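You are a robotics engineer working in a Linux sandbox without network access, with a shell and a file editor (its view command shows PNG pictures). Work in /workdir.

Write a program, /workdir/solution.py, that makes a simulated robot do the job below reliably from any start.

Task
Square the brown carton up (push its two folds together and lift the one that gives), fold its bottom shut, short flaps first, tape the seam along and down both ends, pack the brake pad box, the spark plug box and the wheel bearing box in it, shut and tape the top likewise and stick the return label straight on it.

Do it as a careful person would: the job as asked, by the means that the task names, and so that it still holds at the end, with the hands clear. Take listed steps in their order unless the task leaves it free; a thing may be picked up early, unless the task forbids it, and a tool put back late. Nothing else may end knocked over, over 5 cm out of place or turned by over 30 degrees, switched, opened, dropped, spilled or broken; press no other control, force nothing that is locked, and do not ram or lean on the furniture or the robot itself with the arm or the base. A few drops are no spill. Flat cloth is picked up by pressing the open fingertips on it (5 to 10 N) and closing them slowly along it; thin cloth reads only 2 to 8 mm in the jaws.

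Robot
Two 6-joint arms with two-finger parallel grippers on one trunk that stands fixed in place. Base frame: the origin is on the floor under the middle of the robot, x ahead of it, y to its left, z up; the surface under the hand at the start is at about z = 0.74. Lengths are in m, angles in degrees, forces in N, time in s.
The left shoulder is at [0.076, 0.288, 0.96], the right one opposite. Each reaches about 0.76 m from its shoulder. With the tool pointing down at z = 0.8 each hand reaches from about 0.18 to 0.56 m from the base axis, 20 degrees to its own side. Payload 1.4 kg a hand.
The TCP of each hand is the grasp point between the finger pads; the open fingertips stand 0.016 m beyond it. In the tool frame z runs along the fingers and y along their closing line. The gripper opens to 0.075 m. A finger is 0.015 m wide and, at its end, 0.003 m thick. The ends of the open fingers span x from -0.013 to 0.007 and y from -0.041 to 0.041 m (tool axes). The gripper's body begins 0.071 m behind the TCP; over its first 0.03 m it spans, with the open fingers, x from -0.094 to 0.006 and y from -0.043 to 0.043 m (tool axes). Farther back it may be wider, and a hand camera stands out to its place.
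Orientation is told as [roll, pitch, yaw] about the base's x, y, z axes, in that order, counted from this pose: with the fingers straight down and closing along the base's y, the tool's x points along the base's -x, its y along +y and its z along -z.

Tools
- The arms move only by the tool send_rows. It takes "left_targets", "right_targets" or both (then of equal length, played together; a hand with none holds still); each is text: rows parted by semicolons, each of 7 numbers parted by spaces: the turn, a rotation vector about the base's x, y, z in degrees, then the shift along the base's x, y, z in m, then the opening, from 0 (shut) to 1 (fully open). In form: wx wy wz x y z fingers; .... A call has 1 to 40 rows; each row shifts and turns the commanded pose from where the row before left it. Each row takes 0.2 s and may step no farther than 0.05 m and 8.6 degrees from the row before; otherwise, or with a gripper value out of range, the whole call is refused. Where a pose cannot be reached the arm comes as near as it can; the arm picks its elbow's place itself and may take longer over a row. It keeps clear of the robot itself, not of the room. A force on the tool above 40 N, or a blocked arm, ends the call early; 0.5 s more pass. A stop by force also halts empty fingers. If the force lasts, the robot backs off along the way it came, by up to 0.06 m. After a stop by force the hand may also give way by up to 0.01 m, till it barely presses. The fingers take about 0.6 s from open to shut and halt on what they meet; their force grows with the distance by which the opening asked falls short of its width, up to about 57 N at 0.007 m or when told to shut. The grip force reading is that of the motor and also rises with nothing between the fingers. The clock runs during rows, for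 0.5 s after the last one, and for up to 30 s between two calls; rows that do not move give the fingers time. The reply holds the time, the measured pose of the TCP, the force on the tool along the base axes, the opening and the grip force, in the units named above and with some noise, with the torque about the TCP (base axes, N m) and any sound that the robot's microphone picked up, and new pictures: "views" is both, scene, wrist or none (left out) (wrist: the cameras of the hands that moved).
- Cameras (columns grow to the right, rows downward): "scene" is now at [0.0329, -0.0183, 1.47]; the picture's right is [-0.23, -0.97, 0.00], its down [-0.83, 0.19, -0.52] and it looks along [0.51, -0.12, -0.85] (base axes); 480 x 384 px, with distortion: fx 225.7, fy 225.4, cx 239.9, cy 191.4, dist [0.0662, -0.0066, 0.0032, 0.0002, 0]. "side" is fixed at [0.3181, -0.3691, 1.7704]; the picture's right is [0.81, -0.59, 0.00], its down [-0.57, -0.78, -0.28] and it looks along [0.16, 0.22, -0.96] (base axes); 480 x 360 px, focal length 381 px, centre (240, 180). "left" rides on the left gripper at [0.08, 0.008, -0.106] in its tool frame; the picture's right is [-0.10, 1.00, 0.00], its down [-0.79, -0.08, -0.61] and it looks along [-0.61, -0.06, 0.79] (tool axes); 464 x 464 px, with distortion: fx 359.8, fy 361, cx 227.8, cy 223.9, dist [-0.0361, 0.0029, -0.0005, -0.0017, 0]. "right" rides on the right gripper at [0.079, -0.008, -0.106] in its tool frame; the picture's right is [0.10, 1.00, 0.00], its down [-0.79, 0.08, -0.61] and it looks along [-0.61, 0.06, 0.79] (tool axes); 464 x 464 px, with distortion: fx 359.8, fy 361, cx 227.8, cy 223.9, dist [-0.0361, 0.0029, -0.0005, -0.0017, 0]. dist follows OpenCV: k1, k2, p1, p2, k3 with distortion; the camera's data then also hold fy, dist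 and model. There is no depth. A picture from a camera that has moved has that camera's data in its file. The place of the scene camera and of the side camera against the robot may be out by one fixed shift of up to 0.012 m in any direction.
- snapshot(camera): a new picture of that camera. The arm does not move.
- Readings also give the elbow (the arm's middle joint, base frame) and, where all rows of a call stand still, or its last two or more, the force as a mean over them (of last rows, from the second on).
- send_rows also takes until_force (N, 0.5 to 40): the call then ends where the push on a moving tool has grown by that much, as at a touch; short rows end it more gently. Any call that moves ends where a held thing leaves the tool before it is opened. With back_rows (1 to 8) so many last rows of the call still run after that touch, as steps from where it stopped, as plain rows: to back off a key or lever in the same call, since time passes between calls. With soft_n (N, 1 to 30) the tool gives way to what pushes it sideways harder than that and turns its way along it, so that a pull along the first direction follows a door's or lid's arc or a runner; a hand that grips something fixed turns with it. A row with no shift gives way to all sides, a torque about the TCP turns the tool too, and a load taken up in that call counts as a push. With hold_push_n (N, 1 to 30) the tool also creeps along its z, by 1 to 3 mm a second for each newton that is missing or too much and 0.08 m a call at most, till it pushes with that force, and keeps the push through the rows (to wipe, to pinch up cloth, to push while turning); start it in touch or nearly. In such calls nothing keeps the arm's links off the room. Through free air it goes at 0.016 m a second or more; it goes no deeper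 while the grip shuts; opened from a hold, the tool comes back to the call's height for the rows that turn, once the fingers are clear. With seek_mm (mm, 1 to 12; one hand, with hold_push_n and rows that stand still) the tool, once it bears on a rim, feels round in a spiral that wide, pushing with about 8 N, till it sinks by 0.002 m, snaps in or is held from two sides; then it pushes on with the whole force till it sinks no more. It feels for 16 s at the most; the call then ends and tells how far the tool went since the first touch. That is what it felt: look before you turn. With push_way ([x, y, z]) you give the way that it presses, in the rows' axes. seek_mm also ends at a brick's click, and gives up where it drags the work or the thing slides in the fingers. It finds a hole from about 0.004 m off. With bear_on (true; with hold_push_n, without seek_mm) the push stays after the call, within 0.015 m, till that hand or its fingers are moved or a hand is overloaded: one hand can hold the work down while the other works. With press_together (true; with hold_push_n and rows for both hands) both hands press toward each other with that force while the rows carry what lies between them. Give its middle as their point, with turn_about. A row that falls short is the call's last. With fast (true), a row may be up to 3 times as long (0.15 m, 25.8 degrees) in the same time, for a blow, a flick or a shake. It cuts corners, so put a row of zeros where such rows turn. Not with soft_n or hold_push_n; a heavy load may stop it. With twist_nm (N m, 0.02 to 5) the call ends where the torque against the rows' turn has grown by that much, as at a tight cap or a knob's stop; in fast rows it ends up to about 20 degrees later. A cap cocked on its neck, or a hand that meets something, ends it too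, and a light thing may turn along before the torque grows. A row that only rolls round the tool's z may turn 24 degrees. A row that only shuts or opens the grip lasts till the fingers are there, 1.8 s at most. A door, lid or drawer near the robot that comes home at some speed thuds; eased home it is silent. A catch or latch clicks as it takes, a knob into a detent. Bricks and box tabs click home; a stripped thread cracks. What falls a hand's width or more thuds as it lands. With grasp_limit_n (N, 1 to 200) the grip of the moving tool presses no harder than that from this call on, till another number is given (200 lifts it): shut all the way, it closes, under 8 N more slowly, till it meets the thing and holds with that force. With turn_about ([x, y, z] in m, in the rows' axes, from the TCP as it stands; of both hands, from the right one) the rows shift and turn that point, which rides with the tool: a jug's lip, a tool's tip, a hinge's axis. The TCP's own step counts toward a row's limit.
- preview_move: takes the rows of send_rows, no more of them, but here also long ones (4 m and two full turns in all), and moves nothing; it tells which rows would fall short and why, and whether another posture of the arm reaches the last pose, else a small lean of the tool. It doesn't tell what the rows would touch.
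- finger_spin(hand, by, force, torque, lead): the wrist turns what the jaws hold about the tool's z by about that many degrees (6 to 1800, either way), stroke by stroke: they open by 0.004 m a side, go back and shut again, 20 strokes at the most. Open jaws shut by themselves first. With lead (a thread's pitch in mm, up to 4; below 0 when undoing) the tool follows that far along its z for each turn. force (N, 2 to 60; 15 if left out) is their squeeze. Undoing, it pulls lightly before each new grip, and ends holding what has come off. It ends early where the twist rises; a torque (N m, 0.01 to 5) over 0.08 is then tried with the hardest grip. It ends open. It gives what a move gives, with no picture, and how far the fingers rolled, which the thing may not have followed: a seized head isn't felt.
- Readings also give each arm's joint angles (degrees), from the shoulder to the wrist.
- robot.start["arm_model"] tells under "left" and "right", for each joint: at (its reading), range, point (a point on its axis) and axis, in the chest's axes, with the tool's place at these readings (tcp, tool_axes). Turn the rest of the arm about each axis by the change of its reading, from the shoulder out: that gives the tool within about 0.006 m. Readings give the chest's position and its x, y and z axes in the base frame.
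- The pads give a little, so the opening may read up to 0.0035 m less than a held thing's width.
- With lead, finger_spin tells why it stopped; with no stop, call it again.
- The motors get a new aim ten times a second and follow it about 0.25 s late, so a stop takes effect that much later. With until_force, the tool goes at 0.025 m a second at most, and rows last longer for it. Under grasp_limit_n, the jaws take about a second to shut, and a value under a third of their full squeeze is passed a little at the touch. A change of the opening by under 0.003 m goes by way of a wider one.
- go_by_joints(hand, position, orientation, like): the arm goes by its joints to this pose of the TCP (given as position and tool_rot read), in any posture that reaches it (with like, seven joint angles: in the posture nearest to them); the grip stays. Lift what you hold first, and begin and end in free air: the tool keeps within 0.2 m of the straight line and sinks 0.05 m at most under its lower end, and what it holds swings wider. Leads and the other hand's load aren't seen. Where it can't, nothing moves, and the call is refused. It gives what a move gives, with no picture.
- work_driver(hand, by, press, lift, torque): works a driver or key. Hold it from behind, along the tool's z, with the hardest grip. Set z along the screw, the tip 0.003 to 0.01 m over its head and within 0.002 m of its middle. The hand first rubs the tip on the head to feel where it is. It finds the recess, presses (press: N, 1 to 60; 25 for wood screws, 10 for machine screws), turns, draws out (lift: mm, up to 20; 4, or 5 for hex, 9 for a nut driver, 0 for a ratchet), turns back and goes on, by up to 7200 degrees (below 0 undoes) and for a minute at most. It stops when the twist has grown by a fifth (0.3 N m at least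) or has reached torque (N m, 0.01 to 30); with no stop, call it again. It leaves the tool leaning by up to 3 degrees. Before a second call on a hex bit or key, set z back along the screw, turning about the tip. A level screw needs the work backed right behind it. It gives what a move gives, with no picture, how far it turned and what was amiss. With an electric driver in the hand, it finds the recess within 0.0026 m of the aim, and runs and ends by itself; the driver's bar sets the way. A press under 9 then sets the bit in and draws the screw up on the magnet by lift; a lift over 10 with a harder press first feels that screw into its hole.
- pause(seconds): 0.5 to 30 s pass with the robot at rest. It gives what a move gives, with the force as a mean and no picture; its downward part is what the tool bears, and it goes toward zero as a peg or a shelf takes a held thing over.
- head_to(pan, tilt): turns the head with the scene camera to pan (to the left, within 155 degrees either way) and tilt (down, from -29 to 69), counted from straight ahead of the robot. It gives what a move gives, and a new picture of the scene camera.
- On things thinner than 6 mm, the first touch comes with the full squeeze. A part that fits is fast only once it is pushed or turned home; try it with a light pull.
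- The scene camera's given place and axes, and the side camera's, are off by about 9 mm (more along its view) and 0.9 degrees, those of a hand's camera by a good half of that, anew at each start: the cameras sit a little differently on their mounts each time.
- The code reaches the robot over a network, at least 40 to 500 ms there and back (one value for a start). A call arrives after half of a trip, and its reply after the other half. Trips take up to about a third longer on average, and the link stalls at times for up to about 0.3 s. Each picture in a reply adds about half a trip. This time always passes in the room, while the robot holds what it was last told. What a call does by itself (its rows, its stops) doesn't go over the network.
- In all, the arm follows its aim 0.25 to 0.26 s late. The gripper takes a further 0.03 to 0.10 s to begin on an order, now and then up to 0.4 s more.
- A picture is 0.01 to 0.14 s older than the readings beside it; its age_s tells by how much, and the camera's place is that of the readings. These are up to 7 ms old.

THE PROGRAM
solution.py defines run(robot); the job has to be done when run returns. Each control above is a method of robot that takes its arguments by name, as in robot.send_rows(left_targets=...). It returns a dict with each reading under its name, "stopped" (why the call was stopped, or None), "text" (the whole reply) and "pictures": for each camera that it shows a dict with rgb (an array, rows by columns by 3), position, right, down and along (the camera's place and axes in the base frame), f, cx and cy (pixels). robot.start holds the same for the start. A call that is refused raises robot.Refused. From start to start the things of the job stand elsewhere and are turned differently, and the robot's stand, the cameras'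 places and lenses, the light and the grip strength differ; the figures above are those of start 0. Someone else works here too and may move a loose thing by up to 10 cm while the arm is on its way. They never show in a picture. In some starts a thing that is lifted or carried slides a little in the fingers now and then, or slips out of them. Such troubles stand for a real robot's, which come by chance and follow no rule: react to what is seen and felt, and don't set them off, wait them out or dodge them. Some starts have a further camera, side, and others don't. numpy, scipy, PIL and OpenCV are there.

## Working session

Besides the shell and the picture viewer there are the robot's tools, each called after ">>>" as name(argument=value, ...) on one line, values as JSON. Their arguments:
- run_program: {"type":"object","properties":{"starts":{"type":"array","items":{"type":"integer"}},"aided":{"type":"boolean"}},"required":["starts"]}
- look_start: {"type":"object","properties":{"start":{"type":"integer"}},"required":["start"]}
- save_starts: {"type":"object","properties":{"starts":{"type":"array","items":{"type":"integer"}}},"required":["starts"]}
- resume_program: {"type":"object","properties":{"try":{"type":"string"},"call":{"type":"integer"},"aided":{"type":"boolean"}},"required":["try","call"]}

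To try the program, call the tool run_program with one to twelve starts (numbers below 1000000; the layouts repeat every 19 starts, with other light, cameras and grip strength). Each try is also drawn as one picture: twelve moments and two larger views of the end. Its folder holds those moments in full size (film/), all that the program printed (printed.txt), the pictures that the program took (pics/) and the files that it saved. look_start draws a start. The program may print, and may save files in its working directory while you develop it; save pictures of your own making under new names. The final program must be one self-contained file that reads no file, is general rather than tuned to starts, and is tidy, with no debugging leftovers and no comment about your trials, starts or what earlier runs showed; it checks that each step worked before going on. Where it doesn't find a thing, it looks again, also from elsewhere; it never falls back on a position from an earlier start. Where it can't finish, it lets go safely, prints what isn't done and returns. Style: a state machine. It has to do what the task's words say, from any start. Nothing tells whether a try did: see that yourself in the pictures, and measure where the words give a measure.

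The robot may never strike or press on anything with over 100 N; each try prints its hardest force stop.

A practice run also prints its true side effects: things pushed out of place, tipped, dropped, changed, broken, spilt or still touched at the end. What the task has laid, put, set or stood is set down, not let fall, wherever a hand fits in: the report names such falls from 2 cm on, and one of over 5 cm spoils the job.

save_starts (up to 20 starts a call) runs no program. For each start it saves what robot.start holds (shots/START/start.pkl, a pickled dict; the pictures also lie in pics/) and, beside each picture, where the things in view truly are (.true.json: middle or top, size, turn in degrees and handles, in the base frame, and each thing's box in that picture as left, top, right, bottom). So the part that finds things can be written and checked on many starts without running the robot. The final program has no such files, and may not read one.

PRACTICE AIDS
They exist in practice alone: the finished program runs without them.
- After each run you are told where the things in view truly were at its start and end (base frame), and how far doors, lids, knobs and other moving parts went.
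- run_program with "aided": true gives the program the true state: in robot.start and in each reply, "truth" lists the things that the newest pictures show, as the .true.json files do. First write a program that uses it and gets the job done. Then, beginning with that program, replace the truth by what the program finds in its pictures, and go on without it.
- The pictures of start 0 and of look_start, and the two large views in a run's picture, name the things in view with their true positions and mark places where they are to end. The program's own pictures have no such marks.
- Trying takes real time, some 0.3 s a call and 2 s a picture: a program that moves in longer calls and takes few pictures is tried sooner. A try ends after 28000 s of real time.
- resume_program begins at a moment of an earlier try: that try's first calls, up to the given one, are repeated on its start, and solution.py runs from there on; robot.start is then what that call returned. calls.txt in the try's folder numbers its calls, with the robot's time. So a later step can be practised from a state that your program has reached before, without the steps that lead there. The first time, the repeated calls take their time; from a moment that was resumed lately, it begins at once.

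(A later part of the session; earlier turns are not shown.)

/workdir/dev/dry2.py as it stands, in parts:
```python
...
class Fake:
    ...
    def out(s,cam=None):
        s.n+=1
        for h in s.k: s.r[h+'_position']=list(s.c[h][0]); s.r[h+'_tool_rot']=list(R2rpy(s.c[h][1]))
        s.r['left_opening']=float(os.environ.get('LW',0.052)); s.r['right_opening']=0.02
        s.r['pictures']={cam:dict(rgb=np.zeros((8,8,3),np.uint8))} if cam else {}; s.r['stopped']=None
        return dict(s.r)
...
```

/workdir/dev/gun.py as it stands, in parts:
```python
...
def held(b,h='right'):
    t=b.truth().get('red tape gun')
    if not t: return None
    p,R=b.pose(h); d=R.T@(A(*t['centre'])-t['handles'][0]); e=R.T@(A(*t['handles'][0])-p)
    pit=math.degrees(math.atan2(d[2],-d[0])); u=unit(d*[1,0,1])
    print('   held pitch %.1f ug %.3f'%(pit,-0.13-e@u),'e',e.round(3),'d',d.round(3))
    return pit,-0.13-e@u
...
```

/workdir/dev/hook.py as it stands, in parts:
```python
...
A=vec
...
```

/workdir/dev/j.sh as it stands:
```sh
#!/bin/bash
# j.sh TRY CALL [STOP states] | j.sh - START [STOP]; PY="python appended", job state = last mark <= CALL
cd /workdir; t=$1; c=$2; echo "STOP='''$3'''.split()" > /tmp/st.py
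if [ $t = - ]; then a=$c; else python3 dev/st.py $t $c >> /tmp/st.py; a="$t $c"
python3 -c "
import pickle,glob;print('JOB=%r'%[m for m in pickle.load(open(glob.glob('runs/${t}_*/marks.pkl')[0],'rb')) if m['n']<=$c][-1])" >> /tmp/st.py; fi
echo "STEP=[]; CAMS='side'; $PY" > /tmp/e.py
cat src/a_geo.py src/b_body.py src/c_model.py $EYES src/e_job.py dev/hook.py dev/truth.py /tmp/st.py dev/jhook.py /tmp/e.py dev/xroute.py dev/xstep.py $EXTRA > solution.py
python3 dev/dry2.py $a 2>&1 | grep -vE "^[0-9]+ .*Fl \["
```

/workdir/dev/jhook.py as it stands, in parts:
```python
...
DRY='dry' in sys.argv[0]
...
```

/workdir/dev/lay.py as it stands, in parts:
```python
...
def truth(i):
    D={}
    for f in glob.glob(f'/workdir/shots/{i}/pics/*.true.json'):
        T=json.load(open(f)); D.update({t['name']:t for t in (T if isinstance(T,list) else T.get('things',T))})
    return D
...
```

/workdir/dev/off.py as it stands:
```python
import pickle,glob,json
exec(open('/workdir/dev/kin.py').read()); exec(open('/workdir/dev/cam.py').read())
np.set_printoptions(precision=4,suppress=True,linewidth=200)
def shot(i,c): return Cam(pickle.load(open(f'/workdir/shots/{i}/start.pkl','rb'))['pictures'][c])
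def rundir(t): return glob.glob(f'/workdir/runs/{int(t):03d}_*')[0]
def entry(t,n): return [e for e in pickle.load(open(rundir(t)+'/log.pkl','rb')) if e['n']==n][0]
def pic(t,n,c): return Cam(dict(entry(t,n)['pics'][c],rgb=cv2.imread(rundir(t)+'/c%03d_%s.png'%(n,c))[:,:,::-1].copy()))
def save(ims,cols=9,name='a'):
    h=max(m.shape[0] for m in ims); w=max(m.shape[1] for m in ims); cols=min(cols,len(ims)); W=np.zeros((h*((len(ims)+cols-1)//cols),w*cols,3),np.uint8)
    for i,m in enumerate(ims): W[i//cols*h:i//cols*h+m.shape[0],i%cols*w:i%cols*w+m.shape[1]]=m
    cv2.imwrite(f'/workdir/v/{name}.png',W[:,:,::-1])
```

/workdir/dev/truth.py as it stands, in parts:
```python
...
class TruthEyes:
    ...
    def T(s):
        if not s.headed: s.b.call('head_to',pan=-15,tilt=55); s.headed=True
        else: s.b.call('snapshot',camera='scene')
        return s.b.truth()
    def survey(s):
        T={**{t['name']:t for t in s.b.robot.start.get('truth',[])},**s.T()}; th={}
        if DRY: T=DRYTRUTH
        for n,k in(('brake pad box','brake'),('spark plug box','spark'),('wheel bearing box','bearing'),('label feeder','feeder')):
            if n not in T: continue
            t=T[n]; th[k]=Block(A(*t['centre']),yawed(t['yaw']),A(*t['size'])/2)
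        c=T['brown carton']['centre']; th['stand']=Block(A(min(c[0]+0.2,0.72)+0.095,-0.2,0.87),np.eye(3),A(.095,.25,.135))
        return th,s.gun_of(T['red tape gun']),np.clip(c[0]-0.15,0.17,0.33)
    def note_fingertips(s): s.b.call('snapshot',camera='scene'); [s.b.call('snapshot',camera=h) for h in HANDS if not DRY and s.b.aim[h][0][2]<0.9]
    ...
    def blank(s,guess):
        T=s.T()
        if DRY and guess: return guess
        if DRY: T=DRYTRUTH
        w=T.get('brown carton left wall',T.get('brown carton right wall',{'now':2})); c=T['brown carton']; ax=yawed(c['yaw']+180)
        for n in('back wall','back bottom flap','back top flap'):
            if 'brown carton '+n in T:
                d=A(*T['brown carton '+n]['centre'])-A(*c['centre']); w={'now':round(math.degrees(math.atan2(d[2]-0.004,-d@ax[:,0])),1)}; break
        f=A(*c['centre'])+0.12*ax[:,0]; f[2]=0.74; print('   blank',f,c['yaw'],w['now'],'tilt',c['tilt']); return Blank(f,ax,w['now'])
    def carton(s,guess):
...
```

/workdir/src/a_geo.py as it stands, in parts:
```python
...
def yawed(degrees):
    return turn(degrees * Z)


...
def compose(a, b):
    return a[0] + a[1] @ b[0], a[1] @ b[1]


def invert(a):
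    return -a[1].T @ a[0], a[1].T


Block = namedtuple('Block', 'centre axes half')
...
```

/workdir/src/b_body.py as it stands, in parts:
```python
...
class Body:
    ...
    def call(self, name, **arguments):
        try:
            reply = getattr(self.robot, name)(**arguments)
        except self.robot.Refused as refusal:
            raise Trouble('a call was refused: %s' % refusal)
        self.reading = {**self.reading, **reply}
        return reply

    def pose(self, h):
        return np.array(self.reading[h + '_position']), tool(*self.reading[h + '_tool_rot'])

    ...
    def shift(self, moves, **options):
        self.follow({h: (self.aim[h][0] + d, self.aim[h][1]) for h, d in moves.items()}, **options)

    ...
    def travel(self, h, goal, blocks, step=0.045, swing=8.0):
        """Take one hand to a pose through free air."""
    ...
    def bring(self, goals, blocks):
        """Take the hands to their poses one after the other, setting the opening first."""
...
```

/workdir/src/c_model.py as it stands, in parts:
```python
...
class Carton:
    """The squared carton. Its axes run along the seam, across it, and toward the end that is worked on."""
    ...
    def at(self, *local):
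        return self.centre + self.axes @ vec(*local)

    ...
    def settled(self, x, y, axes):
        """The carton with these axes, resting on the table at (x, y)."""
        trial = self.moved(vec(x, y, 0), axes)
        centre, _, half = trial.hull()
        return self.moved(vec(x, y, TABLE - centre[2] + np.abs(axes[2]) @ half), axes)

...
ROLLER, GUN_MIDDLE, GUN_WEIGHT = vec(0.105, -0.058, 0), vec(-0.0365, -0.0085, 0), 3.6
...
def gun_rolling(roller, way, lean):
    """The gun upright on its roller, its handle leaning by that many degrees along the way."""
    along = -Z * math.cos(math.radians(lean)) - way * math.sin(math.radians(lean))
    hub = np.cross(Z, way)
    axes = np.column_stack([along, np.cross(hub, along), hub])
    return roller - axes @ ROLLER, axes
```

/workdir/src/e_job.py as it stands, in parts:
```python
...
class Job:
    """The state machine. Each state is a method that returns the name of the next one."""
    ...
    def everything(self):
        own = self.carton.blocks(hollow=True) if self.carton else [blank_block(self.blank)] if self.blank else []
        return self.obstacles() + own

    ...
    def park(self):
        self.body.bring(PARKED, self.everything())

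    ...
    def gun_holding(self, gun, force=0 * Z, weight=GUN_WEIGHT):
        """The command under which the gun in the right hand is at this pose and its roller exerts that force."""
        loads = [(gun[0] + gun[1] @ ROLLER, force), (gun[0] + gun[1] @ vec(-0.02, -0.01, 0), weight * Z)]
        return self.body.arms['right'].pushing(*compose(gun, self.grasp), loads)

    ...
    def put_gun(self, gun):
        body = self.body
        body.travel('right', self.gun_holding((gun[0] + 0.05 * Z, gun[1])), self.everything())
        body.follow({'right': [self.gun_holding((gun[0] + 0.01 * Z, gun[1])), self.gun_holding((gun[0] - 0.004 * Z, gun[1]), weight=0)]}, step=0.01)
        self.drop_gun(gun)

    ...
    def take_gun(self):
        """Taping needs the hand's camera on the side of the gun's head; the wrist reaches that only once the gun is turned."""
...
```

```bash
cd /workdir; cat > dev/xslip.py <<'E'
def _survey(self):
    b=self.body; _s(self)
    b.call('snapshot',camera='scene')
    self.carton=Carton(0*Z,np.eye(3),[90]*4,False).settled(0.40,-0.205,yawed(126)); K=self.carton
    TP=Job.is_at; Job.is_at=lambda *a:True
    try:
        for _ in range(3):
            if self.take_gun()=='tape': break
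        else: return 'end'
        up=gun_rolling(K.at(-0.175,0,0.008),K.axes[:,0],-20); g=self.gun_guess; out=[]
        for i in range(4):
            b.travel('right',self.gun_holding(up),self.everything())
            b.call('snapshot',camera='scene'); T=b.truth(); held=compose(b.pose('right'),invert(self.grasp))
            if 'red tape gun' in T and not DRY: out.append((1000*held[1].T@(A(*T['red tape gun']['centre'])-held[0]-held[1]@GUN_MIDDLE)).round().astype(int).tolist())
            if i==0: b.call('snapshot',camera='right')
            b.travel('right',self.gun_holding((g[0]+0.05*Z,g[1])),self.everything())
        print(out); self.put_gun(g)
    except Trouble as e: print('SLIP?',b.n,str(e)[:110],locals().get('out'))
    finally: Job.is_at=TP
    b.load['right']=np.zeros((0,4)); b.shift({'right':0.03*Z}); self.park(); b.call('snapshot',camera='scene'); t=b.truth().get('red tape gun'); print(t and (t['centre'],t['yaw'],t['tilt']))
    b.call('head_to',pan=120,tilt=-20)
    return 'end'
_s=Job.survey; Job.survey=_survey
_pg=Job.pick_gun
def _pick(self,grasp):
    p,R=compose(self.gun,grasp); self.body.bring({'right':(p+0.06*Z,R,0.75)},self.everything()); self.body.call('snapshot',camera='right'); _pg(self,grasp)
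Job.pick_gun=_pick
E
python3 - <<'E'
s=open('/workdir/dev/truth.py').read()
s=s.replace("""        c=T['brown carton']['centre']; th['stand']=""","""        c=T['brown carton']['centre']; sx={(.38,):0}.get(0); th['stand']=Block(A(*T['leaflet']['centre']),yawed(T['leaflet']['yaw']),A(*T['leaflet']['size'])/2) if 'leaflet' in T else """)
s=s.replace("print('   blank',f,c['yaw'],w['now'],'tilt',c['tilt']); ","(guess and guess.angle>3) and print('   blank',f,c['yaw'],w['now'],'tilt',c['tilt']); ")
open('/workdir/dev/truth.py','w').write(s)
E
python3 - <<'E'
exec(open('/workdir/dev/off.py').read())
import json
for i in range(19):
    D={}
    for f in glob.glob(f'/workdir/shots/{i}/pics/*.true.json'):
        T=json.load(open(f)); D.update({t['name']:t for t in (T if isinstance(T,list) else T.get('things',T))})
    g=lambda n:(D[n]['centre'][:2],D[n]['yaw']) if n in D else None
    print(i,g('brown carton'),'leaf',g('leaflet'),'gun',g('red tape gun'),'lab',g('return label'))
E
EXTRA=dev/xslip.py dev/j.sh - 14
```

```text
0 ([0.495, -0.277], -108.0) leaf None gun None lab ([0.585, -0.01], -90.0)
1 ([0.377, -0.145], -86.0) leaf None gun None lab ([0.535, 0.14], -90.0)
2 ([0.428, -0.23], -92.0) leaf ([0.69, -0.224], -92.0) gun None lab ([0.487, 0.093], -87.0)
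3 ([0.46, -0.21], -90.0) leaf None gun ([0.484, -0.631], 10.0) lab ([0.585, 0.04], -90.0)
4 ([0.366, -0.155], -63.0) leaf None gun None lab ([0.388, 0.151], -119.0)
5 ([0.475, -0.131], -92.0) leaf None gun None lab ([0.48, 0.088], -105.0)
6 ([0.46, -0.11], -90.0) leaf None gun None lab ([0.585, 0.14], -90.0)
7 ([0.422, -0.237], -1.0) leaf None gun ([0.484, -0.561], -15.0) lab ([0.578, -0.013], -103.0)
8 ([0.458, -0.1], -86.0) leaf None gun None lab ([0.609, 0.167], -84.0)
9 ([0.381, -0.05], -73.0) leaf None gun None lab ([0.624, 0.158], -75.0)
10 ([0.519, -0.22], -111.0) leaf None gun None lab ([0.646, 0.079], -70.0)
11 ([0.372, -0.117], -89.0) leaf ([0.646, -0.281], -88.0) gun None lab ([0.494, 0.134], -94.0)
12 ([0.358, -0.171], -95.0) leaf None gun None lab ([0.485, 0.09], -90.0)
13 ([0.474, -0.173], -99.0) leaf None gun None lab ([0.656, 0.124], -106.0)
14 ([0.46, -0.06], -90.0) leaf None gun None lab ([0.585, 0.19], -90.0)
15 ([0.536, -0.175], -102.0) leaf None gun None lab ([0.539, 0.075], -103.0)
16 ([0.298, -0.129], -89.0) leaf ([0.687, -0.126], -100.0) gun None lab ([0.392, 0.258], -91.0)
17 ([0.488, -0.094], -66.0) leaf None gun None lab ([0.655, 0.195], -102.0)
18 ([0.463, -0.12], -85.0) leaf None gun None lab ([0.592, 0.144], -93.0)
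## 0 survey
[]
None
## 64 end
```

>>> run_program(starts=[0,2,4,7,10,11,13,16], aided=true)

```text
start 0: the program ran to its end; ended at 126 s after 64 calls; force stops 0; side effects: none; picture: runs/067_start0/film.png
truly, at the start (base frame, m): brown carton middle [0.495, -0.277, 0.742], turned -108.0 degrees; brake pad box middle [0.385, -0.037, 0.757], turned -60.0 degrees; brown carton inside top [0.453, -0.263, 0.828], turned -108.0 degrees; spark plug box middle [0.503, 0.131, 0.753], turned -38.0 degrees; wheel bearing box middle [0.38, 0.076, 0.752], turned 166.0 degrees; return label middle [0.585, -0.01, 0.815], turned -90.0 degrees; brown carton front bottom flap middle [0.406, -0.248, 0.742], turned to 0.0 degrees (shut 90.0, open 0.0); brown carton left bottom flap middle [0.421, -0.215, 0.749], turned to 0.0 degrees (shut 90.0, open 0.0); brown carton back bottom flap middle [0.353, -0.409, 0.752], turned to 0.0 degrees (shut 90.0, open 0.0); brown carton left wall middle [0.506, -0.244, 0.749], turned to 2.0 degrees (shut 90.0, open 0.0); brown carton back wall middle [0.442, -0.438, 0.752], turned to 178.0 degrees (shut 90.0, open 0.0); label feeder middle [0.611, -0.01, 0.777], turned -90.0 degrees; brown carton left top flap middle [0.591, -0.272, 0.749], turned to 0.0 degrees (shut 90.0, open 0.0); brown carton front top flap middle [0.584, -0.307, 0.742], turned to 0.0 degrees (shut 90.0, open 0.0); brown carton back top flap middle [0.531, -0.468, 0.752], turned to 0.0 degrees (shut 90.0, open 0.0)
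truly, at the end (base frame, m): brown carton middle [0.495, -0.277, 0.746], turned -108.0 degrees; brake pad box middle [0.385, -0.037, 0.757], turned -60.0 degrees; brown carton inside top [0.452, -0.266, 0.833], turned -108.0 degrees; spark plug box middle [0.503, 0.131, 0.753], turned -38.0 degrees; wheel bearing box middle [0.38, 0.076, 0.752], turned 166.0 degrees; return label middle [0.585, -0.01, 0.815], turned -90.0 degrees; brown carton back bottom flap middle [0.352, -0.409, 0.75], turned to 0.0 degrees (shut 90.0, open 0.0); brown carton back wall middle [0.442, -0.439, 0.75], turned to 178.0 degrees (shut 90.0, open 0.0); red tape gun middle [0.469, -0.607, 0.773], turned 36.0 degrees; brown carton back top flap middle [0.531, -0.468, 0.75], turned to 0.4 degrees (shut 90.0, open 0.0)
truly, parts that move: brown carton front bottom flap turns from 90 (shut) to 0 (open) degrees: 0 at the start, 0 to 0 on the way, -0 at the end; brown carton left bottom flap turns from 90 (shut) to 0 (open) degrees: 0 at the start, 0 to 0 on the way, 0 at the end; brown carton back bottom flap turns from 90 (shut) to 0 (open) degrees: 0 at the start, 0 to 0 on the way, 0 at the end; brown carton left wall turns from 90 (shut) to 0 (open) degrees: 2 at the start, 2 to 2 on the way, 2 at the end; brown carton back wall turns from 90 (shut) to 0 (open) degrees: 178 at the start, 178 to 178 on the way, 178 at the end; brown carton left top flap turns from 90 (shut) to 0 (open) degrees: 0 at the start, 0 to 0 on the way, 0 at the end; brown carton front top flap turns from 90 (shut) to 0 (open) degrees: 0 at the start, 0 to 0 on the way, 0 at the end; brown carton back top flap turns from 90 (shut) to 0 (open) degrees: 0 at the start, 0 to 0.4 on the way, 0.4 at the end
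## 0 survey
[[-3, 6, 2], [-1, 6, 1], [-1, 6, 1], [-1, 6, 2]]
([0.469, -0.607, 0.773], 36.0, 5)
## 64 end

start 2: the program ran to its end; ended at 140 s after 64 calls; force stops 0; side effects: none; picture: runs/067_start2/film.png
truly, at the start (base frame, m): brown carton middle [0.428, -0.23, 0.742], turned -92.0 degrees; brake pad box middle [0.274, 0.161, 0.757], turned -53.0 degrees; brown carton inside top [0.383, -0.228, 0.828], turned -92.0 degrees; spark plug box middle [0.357, -0.002, 0.753], turned -14.0 degrees; wheel bearing box middle [0.382, 0.144, 0.752], turned -52.0 degrees; return label middle [0.487, 0.093, 0.815], turned -87.0 degrees; brown carton left bottom flap middle [0.339, -0.192, 0.749], turned to 0.0 degrees (shut 90.0, open 0.0); brown carton front bottom flap middle [0.334, -0.227, 0.742], turned to 0.0 degrees (shut 90.0, open 0.0); brown carton left wall middle [0.429, -0.195, 0.749], turned to 2.0 degrees (shut 90.0, open 0.0); brown carton back bottom flap middle [0.329, -0.397, 0.752], turned to 0.0 degrees (shut 90.0, open 0.0); brown carton back wall middle [0.423, -0.399, 0.752], turned to 178.0 degrees (shut 90.0, open 0.0); brown carton left top flap middle [0.519, -0.197, 0.749], turned to 0.0 degrees (shut 90.0, open 0.0); brown carton front top flap middle [0.522, -0.232, 0.742], turned to 0.0 degrees (shut 90.0, open 0.0); brown carton back top flap middle [0.517, -0.402, 0.752], turned to 0.0 degrees (shut 90.0, open 0.0); leaflet middle [0.69, -0.224, 0.873], turned -92.0 degrees; label feeder middle [0.513, 0.095, 0.777], turned -87.0 degrees
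truly, at the end (base frame, m): brown carton middle [0.428, -0.23, 0.742], turned -92.0 degrees; brake pad box middle [0.274, 0.161, 0.757], turned -53.0 degrees; brown carton inside top [0.383, -0.228, 0.828], turned -92.0 degrees; spark plug box middle [0.357, -0.002, 0.753], turned -14.0 degrees; wheel bearing box middle [0.382, 0.144, 0.752], turned -52.0 degrees; return label middle [0.487, 0.093, 0.815], turned -87.0 degrees; brown carton back bottom flap middle [0.329, -0.397, 0.752], turned to 0.0 degrees (shut 90.0, open 0.0); brown carton back wall middle [0.423, -0.399, 0.752], turned to 178.0 degrees (shut 90.0, open 0.0); red tape gun middle [0.463, -0.62, 0.769], turned 37.0 degrees
truly, parts that move: brown carton left bottom flap turns from 90 (shut) to 0 (open) degrees: 0 at the start, 0 to 0 on the way, 0 at the end; brown carton front bottom flap turns from 90 (shut) to 0 (open) degrees: 0 at the start, 0 to 0 on the way, 0 at the end; brown carton left wall turns from 90 (shut) to 0 (open) degrees: 2 at the start, 2 to 2 on the way, 2 at the end; brown carton back bottom flap turns from 90 (shut) to 0 (open) degrees: 0 at the start, 0 to 0 on the way, 0 at the end; brown carton back wall turns from 90 (shut) to 0 (open) degrees: 178 at the start, 178 to 178 on the way, 178 at the end; brown carton left top flap turns from 90 (shut) to 0 (open) degrees: 0 at the start, 0 to 0 on the way, 0 at the end; brown carton front top flap turns from 90 (shut) to 0 (open) degrees: 0 at the start, 0 to 0 on the way, 0 at the end; brown carton back top flap turns from 90 (shut) to 0 (open) degrees: 0 at the start, 0 to 0 on the way, 0 at the end
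## 0 survey
[[2, 5, 4], [0, 5, 4], [2, 5, 5], [-1, 7, 4]]
([0.463, -0.62, 0.769], 37.0, 0)
## 64 end

start 4: the program crashed; ended at 32 s after 19 calls; force stops 0; side effects: none; picture: runs/067_start4/film.png
truly, at the start (base frame, m): brown carton middle [0.366, -0.155, 0.742], turned -63.0 degrees; brake pad box middle [0.253, 0.168, 0.757], turned 168.0 degrees; brown carton inside top [0.327, -0.175, 0.828], turned -63.0 degrees; spark plug box middle [0.25, 0.041, 0.753], turned 7.0 degrees; wheel bearing box middle [0.393, 0.299, 0.752], turned -56.0 degrees; return label middle [0.388, 0.151, 0.815], turned -119.0 degrees; brown carton left wall middle [0.35, -0.123, 0.749], turned to 2.0 degrees (shut 90.0, open 0.0); brown carton left bottom flap middle [0.27, -0.164, 0.749], turned to 0.0 degrees (shut 90.0, open 0.0); brown carton front bottom flap middle [0.283, -0.197, 0.742], turned to 0.0 degrees (shut 90.0, open 0.0); brown carton left top flap middle [0.43, -0.082, 0.749], turned to 0.0 degrees (shut 90.0, open 0.0); brown carton front top flap middle [0.45, -0.112, 0.742], turned to 0.0 degrees (shut 90.0, open 0.0); label feeder middle [0.411, 0.138, 0.777], turned -119.0 degrees; brown carton back wall middle [0.444, -0.306, 0.752], turned to 178.0 degrees (shut 90.0, open 0.0); brown carton back bottom flap middle [0.36, -0.349, 0.752], turned to 0.0 degrees (shut 90.0, open 0.0); brown carton back top flap middle [0.527, -0.263, 0.752], turned to 0.0 degrees (shut 90.0, open 0.0)
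truly, at the end (base frame, m): brake pad box middle [0.253, 0.168, 0.757], turned 168.0 degrees; brown carton inside top [0.327, -0.175, 0.828], turned -63.0 degrees; spark plug box middle [0.25, 0.041, 0.753], turned 7.0 degrees; wheel bearing box middle [0.393, 0.299, 0.752], turned -56.0 degrees; return label middle [0.388, 0.151, 0.815], turned -119.0 degrees; red tape gun middle [0.395, -0.55, 0.769], turned -2.0 degrees; brown carton back bottom flap middle [0.36, -0.349, 0.752], turned to 0.0 degrees (shut 90.0, open 0.0); brown carton back wall middle [0.444, -0.306, 0.752], turned to 178.0 degrees (shut 90.0, open 0.0); brown carton front bottom flap middle [0.283, -0.197, 0.742], turned to 0.0 degrees (shut 90.0, open 0.0)
truly, parts that move: brown carton left wall turns from 90 (shut) to 0 (open) degrees: 2 at the start, 2 to 2 on the way, 2 at the end; brown carton left bottom flap turns from 90 (shut) to 0 (open) degrees: 0 at the start, 0 to 0 on the way, 0 at the end; brown carton front bottom flap turns from 90 (shut) to 0 (open) degrees: 0 at the start, 0 to 0 on the way, 0 at the end; brown carton left top flap turns from 90 (shut) to 0 (open) degrees: 0 at the start, 0 to 0 on the way, 0 at the end; brown carton front top flap turns from 90 (shut) to 0 (open) degrees: 0 at the start, 0 to 0 on the way, 0 at the end; brown carton back wall turns from 90 (shut) to 0 (open) degrees: 178 at the start, 178 to 178 on the way, 178 at the end; brown carton back bottom flap turns from 90 (shut) to 0 (open) degrees: 0 at the start, 0 to 0 on the way, 0 at the end; brown carton back top flap turns from 90 (shut) to 0 (open) degrees: 0 at the start, 0 to 0 on the way, 0 at the end
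## 0 survey
Traceback (most recent call last):
  File "solution.py", line 1270, in run
    state=getattr(job,state)()
  File "solution.py", line 1298, in _survey
    b=self.body; _s(self)
                 ~~^^^^^^
  File "solution.py", line 753, in survey
    self.gun_home, self.blank = self.gun, self.eyes.blank(self.blank)
                                          ~~~~~~~~~~~~~~~^^^^^^^^^^^^
  File "solution.py", line 1214, in blank
    w=T.get('brown carton left wall',T.get('brown carton right wall',{'now':2})); c=T['brown carton']; ax=yawed(c['yaw']+180)
                                                                                    ~^^^^^^^^^^^^^^^^
KeyError: 'brown carton'

start 7: the program ran to its end; ended at 125 s after 58 calls; force stops 0; side effects: none; picture: runs/067_start7/film.png
truly, at the start (base frame, m): brown carton middle [0.422, -0.237, 0.742], turned -1.0 degrees; brake pad box middle [0.333, 0.076, 0.757], turned -160.0 degrees; brown carton inside top [0.421, -0.282, 0.828], turned -1.0 degrees; spark plug box middle [0.406, -0.046, 0.753], turned -172.0 degrees; wheel bearing box middle [0.523, 0.172, 0.752], turned -165.0 degrees; return label middle [0.578, -0.013, 0.815], turned -103.0 degrees; brown carton left wall middle [0.387, -0.236, 0.749], turned to 2.0 degrees (shut 90.0, open 0.0); brown carton left bottom flap middle [0.385, -0.326, 0.749], turned to 0.0 degrees (shut 90.0, open 0.0); brown carton front bottom flap middle [0.42, -0.331, 0.742], turned to 0.0 degrees (shut 90.0, open 0.0); brown carton left top flap middle [0.389, -0.147, 0.749], turned to 0.0 degrees (shut 90.0, open 0.0); brown carton front top flap middle [0.424, -0.143, 0.742], turned to 0.0 degrees (shut 90.0, open 0.0); brown carton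 back wall middle [0.592, -0.241, 0.752], turned to 178.0 degrees (shut 90.0, open 0.0); brown carton back bottom flap middle [0.59, -0.335, 0.752], turned to 0.0 degrees (shut 90.0, open 0.0); brown carton back top flap middle [0.594, -0.147, 0.752], turned to 0.0 degrees (shut 90.0, open 0.0); red tape gun middle [0.484, -0.561, 0.769], turned -15.0 degrees; label feeder middle [0.603, -0.019, 0.777], turned -103.0 degrees
truly, at the end (base frame, m): brown carton middle [0.416, -0.224, 0.742], turned -1.0 degrees; brake pad box middle [0.333, 0.076, 0.757], turned -160.0 degrees; brown carton inside top [0.415, -0.268, 0.829], turned -1.0 degrees; spark plug box middle [0.406, -0.046, 0.753], turned -172.0 degrees; wheel bearing box middle [0.523, 0.172, 0.752], turned -165.0 degrees; return label middle [0.578, -0.013, 0.815], turned -103.0 degrees; brown carton left bottom flap middle [0.379, -0.313, 0.749], turned to -0.2 degrees (shut 90.0, open 0.0); brown carton front bottom flap middle [0.414, -0.318, 0.742], turned to 0.4 degrees (shut 90.0, open 0.0)
truly, parts that move: brown carton left wall turns from 90 (shut) to 0 (open) degrees: 2 at the start, 2 to 2 on the way, 2 at the end; brown carton left bottom flap turns from 90 (shut) to 0 (open) degrees: 0 at the start, -0.2 to 0 on the way, -0.2 at the end; brown carton front bottom flap turns from 90 (shut) to 0 (open) degrees: 0 at the start, 0 to 0.4 on the way, 0.4 at the end; brown carton left top flap turns from 90 (shut) to 0 (open) degrees: 0 at the start, 0 to 0 on the way, 0 at the end; brown carton front top flap turns from 90 (shut) to 0 (open) degrees: 0 at the start, 0 to 0 on the way, 0 at the end; brown carton back wall turns from 90 (shut) to 0 (open) degrees: 178 at the start, 178 to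 178 on the way, 178 at the end; brown carton back bottom flap turns from 90 (shut) to 0 (open) degrees: 0 at the start, 0 to 0.6 on the way, 0.6 at the end; brown carton back top flap turns from 90 (shut) to 0 (open) degrees: 0 at the start, 0 to 0 on the way, 0 at the end
## 0 survey
SLIP? 54 a move was cut short: stopped in row 20 (right hand): the held thing left the tool; the commanded pose is now  [[1, 2, 5], [-1, 3, 5], [1, 2, 5]]
None
## 58 end

start 10: the program crashed; ended at 7 s after 3 calls; force stops 0; side effects: none; picture: runs/067_start10/film.png
truly, at the start (base frame, m): brown carton middle [0.519, -0.22, 0.742], turned -111.0 degrees; brake pad box middle [0.341, -0.048, 0.757], turned -113.0 degrees; brown carton inside top [0.477, -0.204, 0.828], turned -111.0 degrees; spark plug box middle [0.401, 0.084, 0.753], turned -110.0 degrees; wheel bearing box middle [0.496, 0.215, 0.752], turned 98.0 degrees; return label middle [0.646, 0.079, 0.815], turned -70.0 degrees; brown carton front bottom flap middle [0.431, -0.186, 0.742], turned to 0.0 degrees (shut 90.0, open 0.0); brown carton left bottom flap middle [0.447, -0.155, 0.749], turned to 0.0 degrees (shut 90.0, open 0.0); brown carton back bottom flap middle [0.371, -0.345, 0.752], turned to 0.0 degrees (shut 90.0, open 0.0); brown carton left wall middle [0.531, -0.187, 0.749], turned to 2.0 degrees (shut 90.0, open 0.0); brown carton back wall middle [0.458, -0.379, 0.752], turned to 178.0 degrees (shut 90.0, open 0.0); brown carton front top flap middle [0.606, -0.253, 0.742], turned to 0.0 degrees (shut 90.0, open 0.0); brown carton left top flap middle [0.615, -0.219, 0.749], turned to 0.0 degrees (shut 90.0, open 0.0); brown carton back top flap middle [0.546, -0.412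, 0.752], turned to 0.0 degrees (shut 90.0, open 0.0)
truly, at the end (base frame, m): brake pad box middle [0.341, -0.048, 0.757], turned -113.0 degrees; brown carton inside top [0.477, -0.204, 0.828], turned -111.0 degrees; spark plug box middle [0.401, 0.084, 0.753], turned -110.0 degrees; wheel bearing box middle [0.496, 0.215, 0.752], turned 98.0 degrees; return label middle [0.646, 0.079, 0.815], turned -70.0 degrees; brown carton right bottom flap middle [0.362, -0.379, 0.745], turned to -0.0 degrees (shut 90.0, open 0.0); brown carton back bottom flap middle [0.371, -0.345, 0.752], turned to 0.0 degrees (shut 90.0, open 0.0); brown carton right wall middle [0.446, -0.412, 0.745], turned to 2.0 degrees (shut 90.0, open 0.0); brown carton back wall middle [0.458, -0.379, 0.752], turned to 178.0 degrees (shut 90.0, open 0.0)
truly, parts that move: brown carton front bottom flap turns from 90 (shut) to 0 (open) degrees: 0 at the start, 0 to 0 on the way, 0 at the end; brown carton left bottom flap turns from 90 (shut) to 0 (open) degrees: 0 at the start, 0 to 0 on the way, 0 at the end; brown carton back bottom flap turns from 90 (shut) to 0 (open) degrees: 0 at the start, 0 to 0 on the way, 0 at the end; brown carton left wall turns from 90 (shut) to 0 (open) degrees: 2 at the start, 2 to 2 on the way, 2 at the end; brown carton back wall turns from 90 (shut) to 0 (open) degrees: 178 at the start, 178 to 178 on the way, 178 at the end; brown carton front top flap turns from 90 (shut) to 0 (open) degrees: 0 at the start, 0 to 0 on the way, 0 at the end; brown carton left top flap turns from 90 (shut) to 0 (open) degrees: 0 at the start, 0 to 0 on the way, 0 at the end; brown carton back top flap turns from 90 (shut) to 0 (open) degrees: 0 at the start, 0 to 0 on the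 way, 0 at the end
## 0 survey
Traceback (most recent call last):
  File "solution.py", line 1270, in run
    state=getattr(job,state)()
  File "solution.py", line 1298, in _survey
    b=self.body; _s(self)
                 ~~^^^^^^
  File "solution.py", line 745, in survey
    self.things, self.gun, edge = self.eyes.survey()
                                  ~~~~~~~~~~~~~~~~^^
  File "solution.py", line 1200, in survey
    return th,s.gun_of(T['red tape gun']),np.clip(c[0]-0.15,0.17,0.33)
                       ~^^^^^^^^^^^^^^^^
KeyError: 'red tape gun'

start 11: the program crashed; ended at 33 s after 19 calls; force stops 0; side effects: none; picture: runs/067_start11/film.png
truly, at the start (base frame, m): brown carton middle [0.372, -0.117, 0.742], turned -89.0 degrees; brake pad box middle [0.197, 0.098, 0.757], turned -157.0 degrees; brown carton inside top [0.328, -0.117, 0.828], turned -89.0 degrees; spark plug box middle [0.346, 0.095, 0.753], turned -60.0 degrees; wheel bearing box middle [0.341, 0.212, 0.752], turned 74.0 degrees; return label middle [0.494, 0.134, 0.815], turned -94.0 degrees; brown carton left bottom flap middle [0.282, -0.083, 0.749], turned to 0.0 degrees (shut 90.0, open 0.0); brown carton front bottom flap middle [0.278, -0.118, 0.742], turned to 0.0 degrees (shut 90.0, open 0.0); brown carton left wall middle [0.372, -0.081, 0.749], turned to 2.0 degrees (shut 90.0, open 0.0); brown carton left top flap middle [0.462, -0.08, 0.749], turned to 0.0 degrees (shut 90.0, open 0.0); brown carton front top flap middle [0.466, -0.115, 0.742], turned to 0.0 degrees (shut 90.0, open 0.0); brown carton back bottom flap middle [0.282, -0.288, 0.752], turned to 0.0 degrees (shut 90.0, open 0.0); brown carton back wall middle [0.375, -0.286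, 0.752], turned to 178.0 degrees (shut 90.0, open 0.0); label feeder middle [0.519, 0.132, 0.777], turned -94.0 degrees; brown carton back top flap middle [0.469, -0.285, 0.752], turned to 0.0 degrees (shut 90.0, open 0.0); leaflet middle [0.646, -0.281, 0.873], turned -88.0 degrees
truly, at the end (base frame, m): brake pad box middle [0.197, 0.098, 0.757], turned -157.0 degrees; brown carton inside top [0.328, -0.117, 0.828], turned -89.0 degrees; spark plug box middle [0.346, 0.095, 0.753], turned -60.0 degrees; wheel bearing box middle [0.341, 0.212, 0.752], turned 74.0 degrees; return label middle [0.494, 0.134, 0.815], turned -94.0 degrees; red tape gun middle [0.338, -0.494, 0.769], turned 15.0 degrees; brown carton back bottom flap middle [0.282, -0.288, 0.752], turned to 0.0 degrees (shut 90.0, open 0.0); brown carton back wall middle [0.375, -0.286, 0.752], turned to 178.0 degrees (shut 90.0, open 0.0)
truly, parts that move: brown carton left bottom flap turns from 90 (shut) to 0 (open) degrees: 0 at the start, 0 to 0 on the way, 0 at the end; brown carton front bottom flap turns from 90 (shut) to 0 (open) degrees: 0 at the start, 0 to 0 on the way, 0 at the end; brown carton left wall turns from 90 (shut) to 0 (open) degrees: 2 at the start, 2 to 2 on the way, 2 at the end; brown carton left top flap turns from 90 (shut) to 0 (open) degrees: 0 at the start, 0 to 0 on the way, 0 at the end; brown carton front top flap turns from 90 (shut) to 0 (open) degrees: 0 at the start, 0 to 0 on the way, 0 at the end; brown carton back bottom flap turns from 90 (shut) to 0 (open) degrees: 0 at the start, 0 to 0 on the way, 0 at the end; brown carton back wall turns from 90 (shut) to 0 (open) degrees: 178 at the start, 178 to 178 on the way, 178 at the end; brown carton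 back top flap turns from 90 (shut) to 0 (open) degrees: 0 at the start, 0 to 0 on the way, 0 at the end
## 0 survey
Traceback (most recent call last):
  File "solution.py", line 1270, in run
    state=getattr(job,state)()
  File "solution.py", line 1298, in _survey
    b=self.body; _s(self)
                 ~~^^^^^^
  File "solution.py", line 753, in survey
    self.gun_home, self.blank = self.gun, self.eyes.blank(self.blank)
                                          ~~~~~~~~~~~~~~~^^^^^^^^^^^^
  File "solution.py", line 1214, in blank
    w=T.get('brown carton left wall',T.get('brown carton right wall',{'now':2})); c=T['brown carton']; ax=yawed(c['yaw']+180)
                                                                                    ~^^^^^^^^^^^^^^^^
KeyError: 'brown carton'

start 13: the program ran to its end; ended at 151 s after 64 calls; force stops 0; side effects: none; picture: runs/067_start13/film.png
truly, at the start (base frame, m): brown carton middle [0.474, -0.173, 0.742], turned -99.0 degrees; brake pad box middle [0.399, 0.035, 0.757], turned -98.0 degrees; brown carton inside top [0.429, -0.166, 0.828], turned -99.0 degrees; spark plug box middle [0.55, 0.027, 0.753], turned 85.0 degrees; wheel bearing box middle [0.519, 0.185, 0.752], turned 89.0 degrees; return label middle [0.656, 0.124, 0.815], turned -106.0 degrees; brown carton front bottom flap middle [0.381, -0.159, 0.742], turned to 0.0 degrees (shut 90.0, open 0.0); brown carton left bottom flap middle [0.39, -0.125, 0.749], turned to 0.0 degrees (shut 90.0, open 0.0); brown carton back bottom flap middle [0.355, -0.327, 0.752], turned to 0.0 degrees (shut 90.0, open 0.0); brown carton left wall middle [0.479, -0.138, 0.749], turned to 2.0 degrees (shut 90.0, open 0.0); brown carton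 back wall middle [0.448, -0.341, 0.752], turned to 178.0 degrees (shut 90.0, open 0.0); brown carton left top flap middle [0.568, -0.152, 0.749], turned to 0.0 degrees (shut 90.0, open 0.0); brown carton front top flap middle [0.566, -0.187, 0.742], turned to 0.0 degrees (shut 90.0, open 0.0); brown carton back top flap middle [0.54, -0.355, 0.752], turned to 0.0 degrees (shut 90.0, open 0.0); yellow filter element middle [0.07, 0.775, 0.769], turned 0.0 degrees
truly, at the end (base frame, m): brown carton middle [0.474, -0.173, 0.742], turned -99.0 degrees; brake pad box middle [0.399, 0.035, 0.757], turned -98.0 degrees; brown carton inside top [0.429, -0.166, 0.828], turned -99.0 degrees; spark plug box middle [0.55, 0.027, 0.753], turned 85.0 degrees; wheel bearing box middle [0.519, 0.185, 0.752], turned 89.0 degrees; return label middle [0.656, 0.124, 0.815], turned -106.0 degrees; brown carton right bottom flap middle [0.354, -0.362, 0.745], turned to -0.0 degrees (shut 90.0, open 0.0); brown carton back bottom flap middle [0.355, -0.327, 0.752], turned to 0.0 degrees (shut 90.0, open 0.0); brown carton right wall middle [0.442, -0.376, 0.745], turned to 2.0 degrees (shut 90.0, open 0.0); red tape gun middle [0.511, -0.582, 0.769], turned 36.0 degrees; brown carton back wall middle [0.448, -0.341, 0.752], turned to 178.0 degrees (shut 90.0, open 0.0)
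truly, parts that move: brown carton front bottom flap turns from 90 (shut) to 0 (open) degrees: 0 at the start, 0 to 0 on the way, -0 at the end; brown carton left bottom flap turns from 90 (shut) to 0 (open) degrees: 0 at the start, 0 to 0 on the way, 0 at the end; brown carton back bottom flap turns from 90 (shut) to 0 (open) degrees: 0 at the start, 0 to 0 on the way, 0 at the end; brown carton left wall turns from 90 (shut) to 0 (open) degrees: 2 at the start, 2 to 2 on the way, 2 at the end; brown carton back wall turns from 90 (shut) to 0 (open) degrees: 178 at the start, 178 to 178 on the way, 178 at the end; brown carton left top flap turns from 90 (shut) to 0 (open) degrees: 0 at the start, 0 to 0 on the way, 0 at the end; brown carton front top flap turns from 90 (shut) to 0 (open) degrees: 0 at the start, 0 to 0 on the way, 0 at the end; brown carton back top flap turns from 90 (shut) to 0 (open) degrees: 0 at the start, 0 to 0 on the way, 0 at the end
## 0 survey
[[1, -1, -2], [0, 1, 0], [-2, 1, -2], [-1, 0, -2]]
([0.511, -0.582, 0.769], 36.0, 0)
## 64 end

start 16: the program crashed; ended at 29 s after 19 calls; force stops 0; side effects: none; picture: runs/067_start16/film.png
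truly, at the start (base frame, m): brown carton middle [0.298, -0.129, 0.742], turned -89.0 degrees; brake pad box middle [0.262, 0.127, 0.757], turned -100.0 degrees; brown carton inside top [0.254, -0.13, 0.828], turned -89.0 degrees; spark plug box middle [0.351, 0.101, 0.753], turned -76.0 degrees; wheel bearing box middle [0.3, 0.265, 0.752], turned 106.0 degrees; return label middle [0.392, 0.258, 0.815], turned -91.0 degrees; label feeder middle [0.418, 0.257, 0.777], turned -91.0 degrees; brown carton left wall middle [0.298, -0.094, 0.749], turned to 2.0 degrees (shut 90.0, open 0.0); brown carton left top flap middle [0.388, -0.092, 0.749], turned to 0.0 degrees (shut 90.0, open 0.0); brown carton front top flap middle [0.392, -0.127, 0.742], turned to 0.0 degrees (shut 90.0, open 0.0); brown carton left bottom flap middle [0.208, -0.096, 0.749], turned to 0.0 degrees (shut 90.0, open 0.0); brown carton front bottom flap middle [0.205, -0.131, 0.742], turned to 0.0 degrees (shut 90.0, open 0.0); brown carton back wall middle [0.302, -0.299, 0.752], turned to 178.0 degrees (shut 90.0, open 0.0); brown carton back top flap middle [0.396, -0.297, 0.752], turned to 0.0 degrees (shut 90.0, open 0.0); brown carton back bottom flap middle [0.208, -0.301, 0.752], turned to 0.0 degrees (shut 90.0, open 0.0); leaflet middle [0.687, -0.126, 0.873], turned -100.0 degrees
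truly, at the end (base frame, m): brake pad box middle [0.262, 0.127, 0.757], turned -100.0 degrees; brown carton inside top [0.254, -0.13, 0.828], turned -89.0 degrees; spark plug box middle [0.351, 0.101, 0.753], turned -76.0 degrees; wheel bearing box middle [0.3, 0.265, 0.752], turned 106.0 degrees; return label middle [0.392, 0.258, 0.815], turned -91.0 degrees; brown carton back bottom flap middle [0.208, -0.301, 0.752], turned to 0.0 degrees (shut 90.0, open 0.0); brown carton back wall middle [0.302, -0.299, 0.752], turned to 178.0 degrees (shut 90.0, open 0.0); brown carton back top flap middle [0.396, -0.297, 0.752], turned to 0.0 degrees (shut 90.0, open 0.0); red tape gun middle [0.494, -0.519, 0.769], turned 14.0 degrees; label feeder middle [0.418, 0.257, 0.777], turned -91.0 degrees
truly, parts that move: brown carton left wall turns from 90 (shut) to 0 (open) degrees: 2 at the start, 2 to 2 on the way, 2 at the end; brown carton left top flap turns from 90 (shut) to 0 (open) degrees: 0 at the start, 0 to 0 on the way, 0 at the end; brown carton front top flap turns from 90 (shut) to 0 (open) degrees: 0 at the start, 0 to 0 on the way, 0 at the end; brown carton left bottom flap turns from 90 (shut) to 0 (open) degrees: 0 at the start, 0 to 0 on the way, 0 at the end; brown carton front bottom flap turns from 90 (shut) to 0 (open) degrees: 0 at the start, 0 to 0 on the way, 0 at the end; brown carton back wall turns from 90 (shut) to 0 (open) degrees: 178 at the start, 178 to 178 on the way, 178 at the end; brown carton back top flap turns from 90 (shut) to 0 (open) degrees: 0 at the start, 0 to 0 on the way, 0 at the end; brown carton back bottom flap turns from 90 (shut) to 0 (open) degrees: 0 at the start, 0 to 0 on the way, 0 at the end
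## 0 survey
Traceback (most recent call last):
  File "solution.py", line 1270, in run
    state=getattr(job,state)()
  File "solution.py", line 1298, in _survey
    b=self.body; _s(self)
                 ~~^^^^^^
  File "solution.py", line 753, in survey
    self.gun_home, self.blank = self.gun, self.eyes.blank(self.blank)
                                          ~~~~~~~~~~~~~~~^^^^^^^^^^^^
  File "solution.py", line 1214, in blank
    w=T.get('brown carton left wall',T.get('brown carton right wall',{'now':2})); c=T['brown carton']; ax=yawed(c['yaw']+180)
                                                                                    ~^^^^^^^^^^^^^^^^
KeyError: 'brown carton'
```

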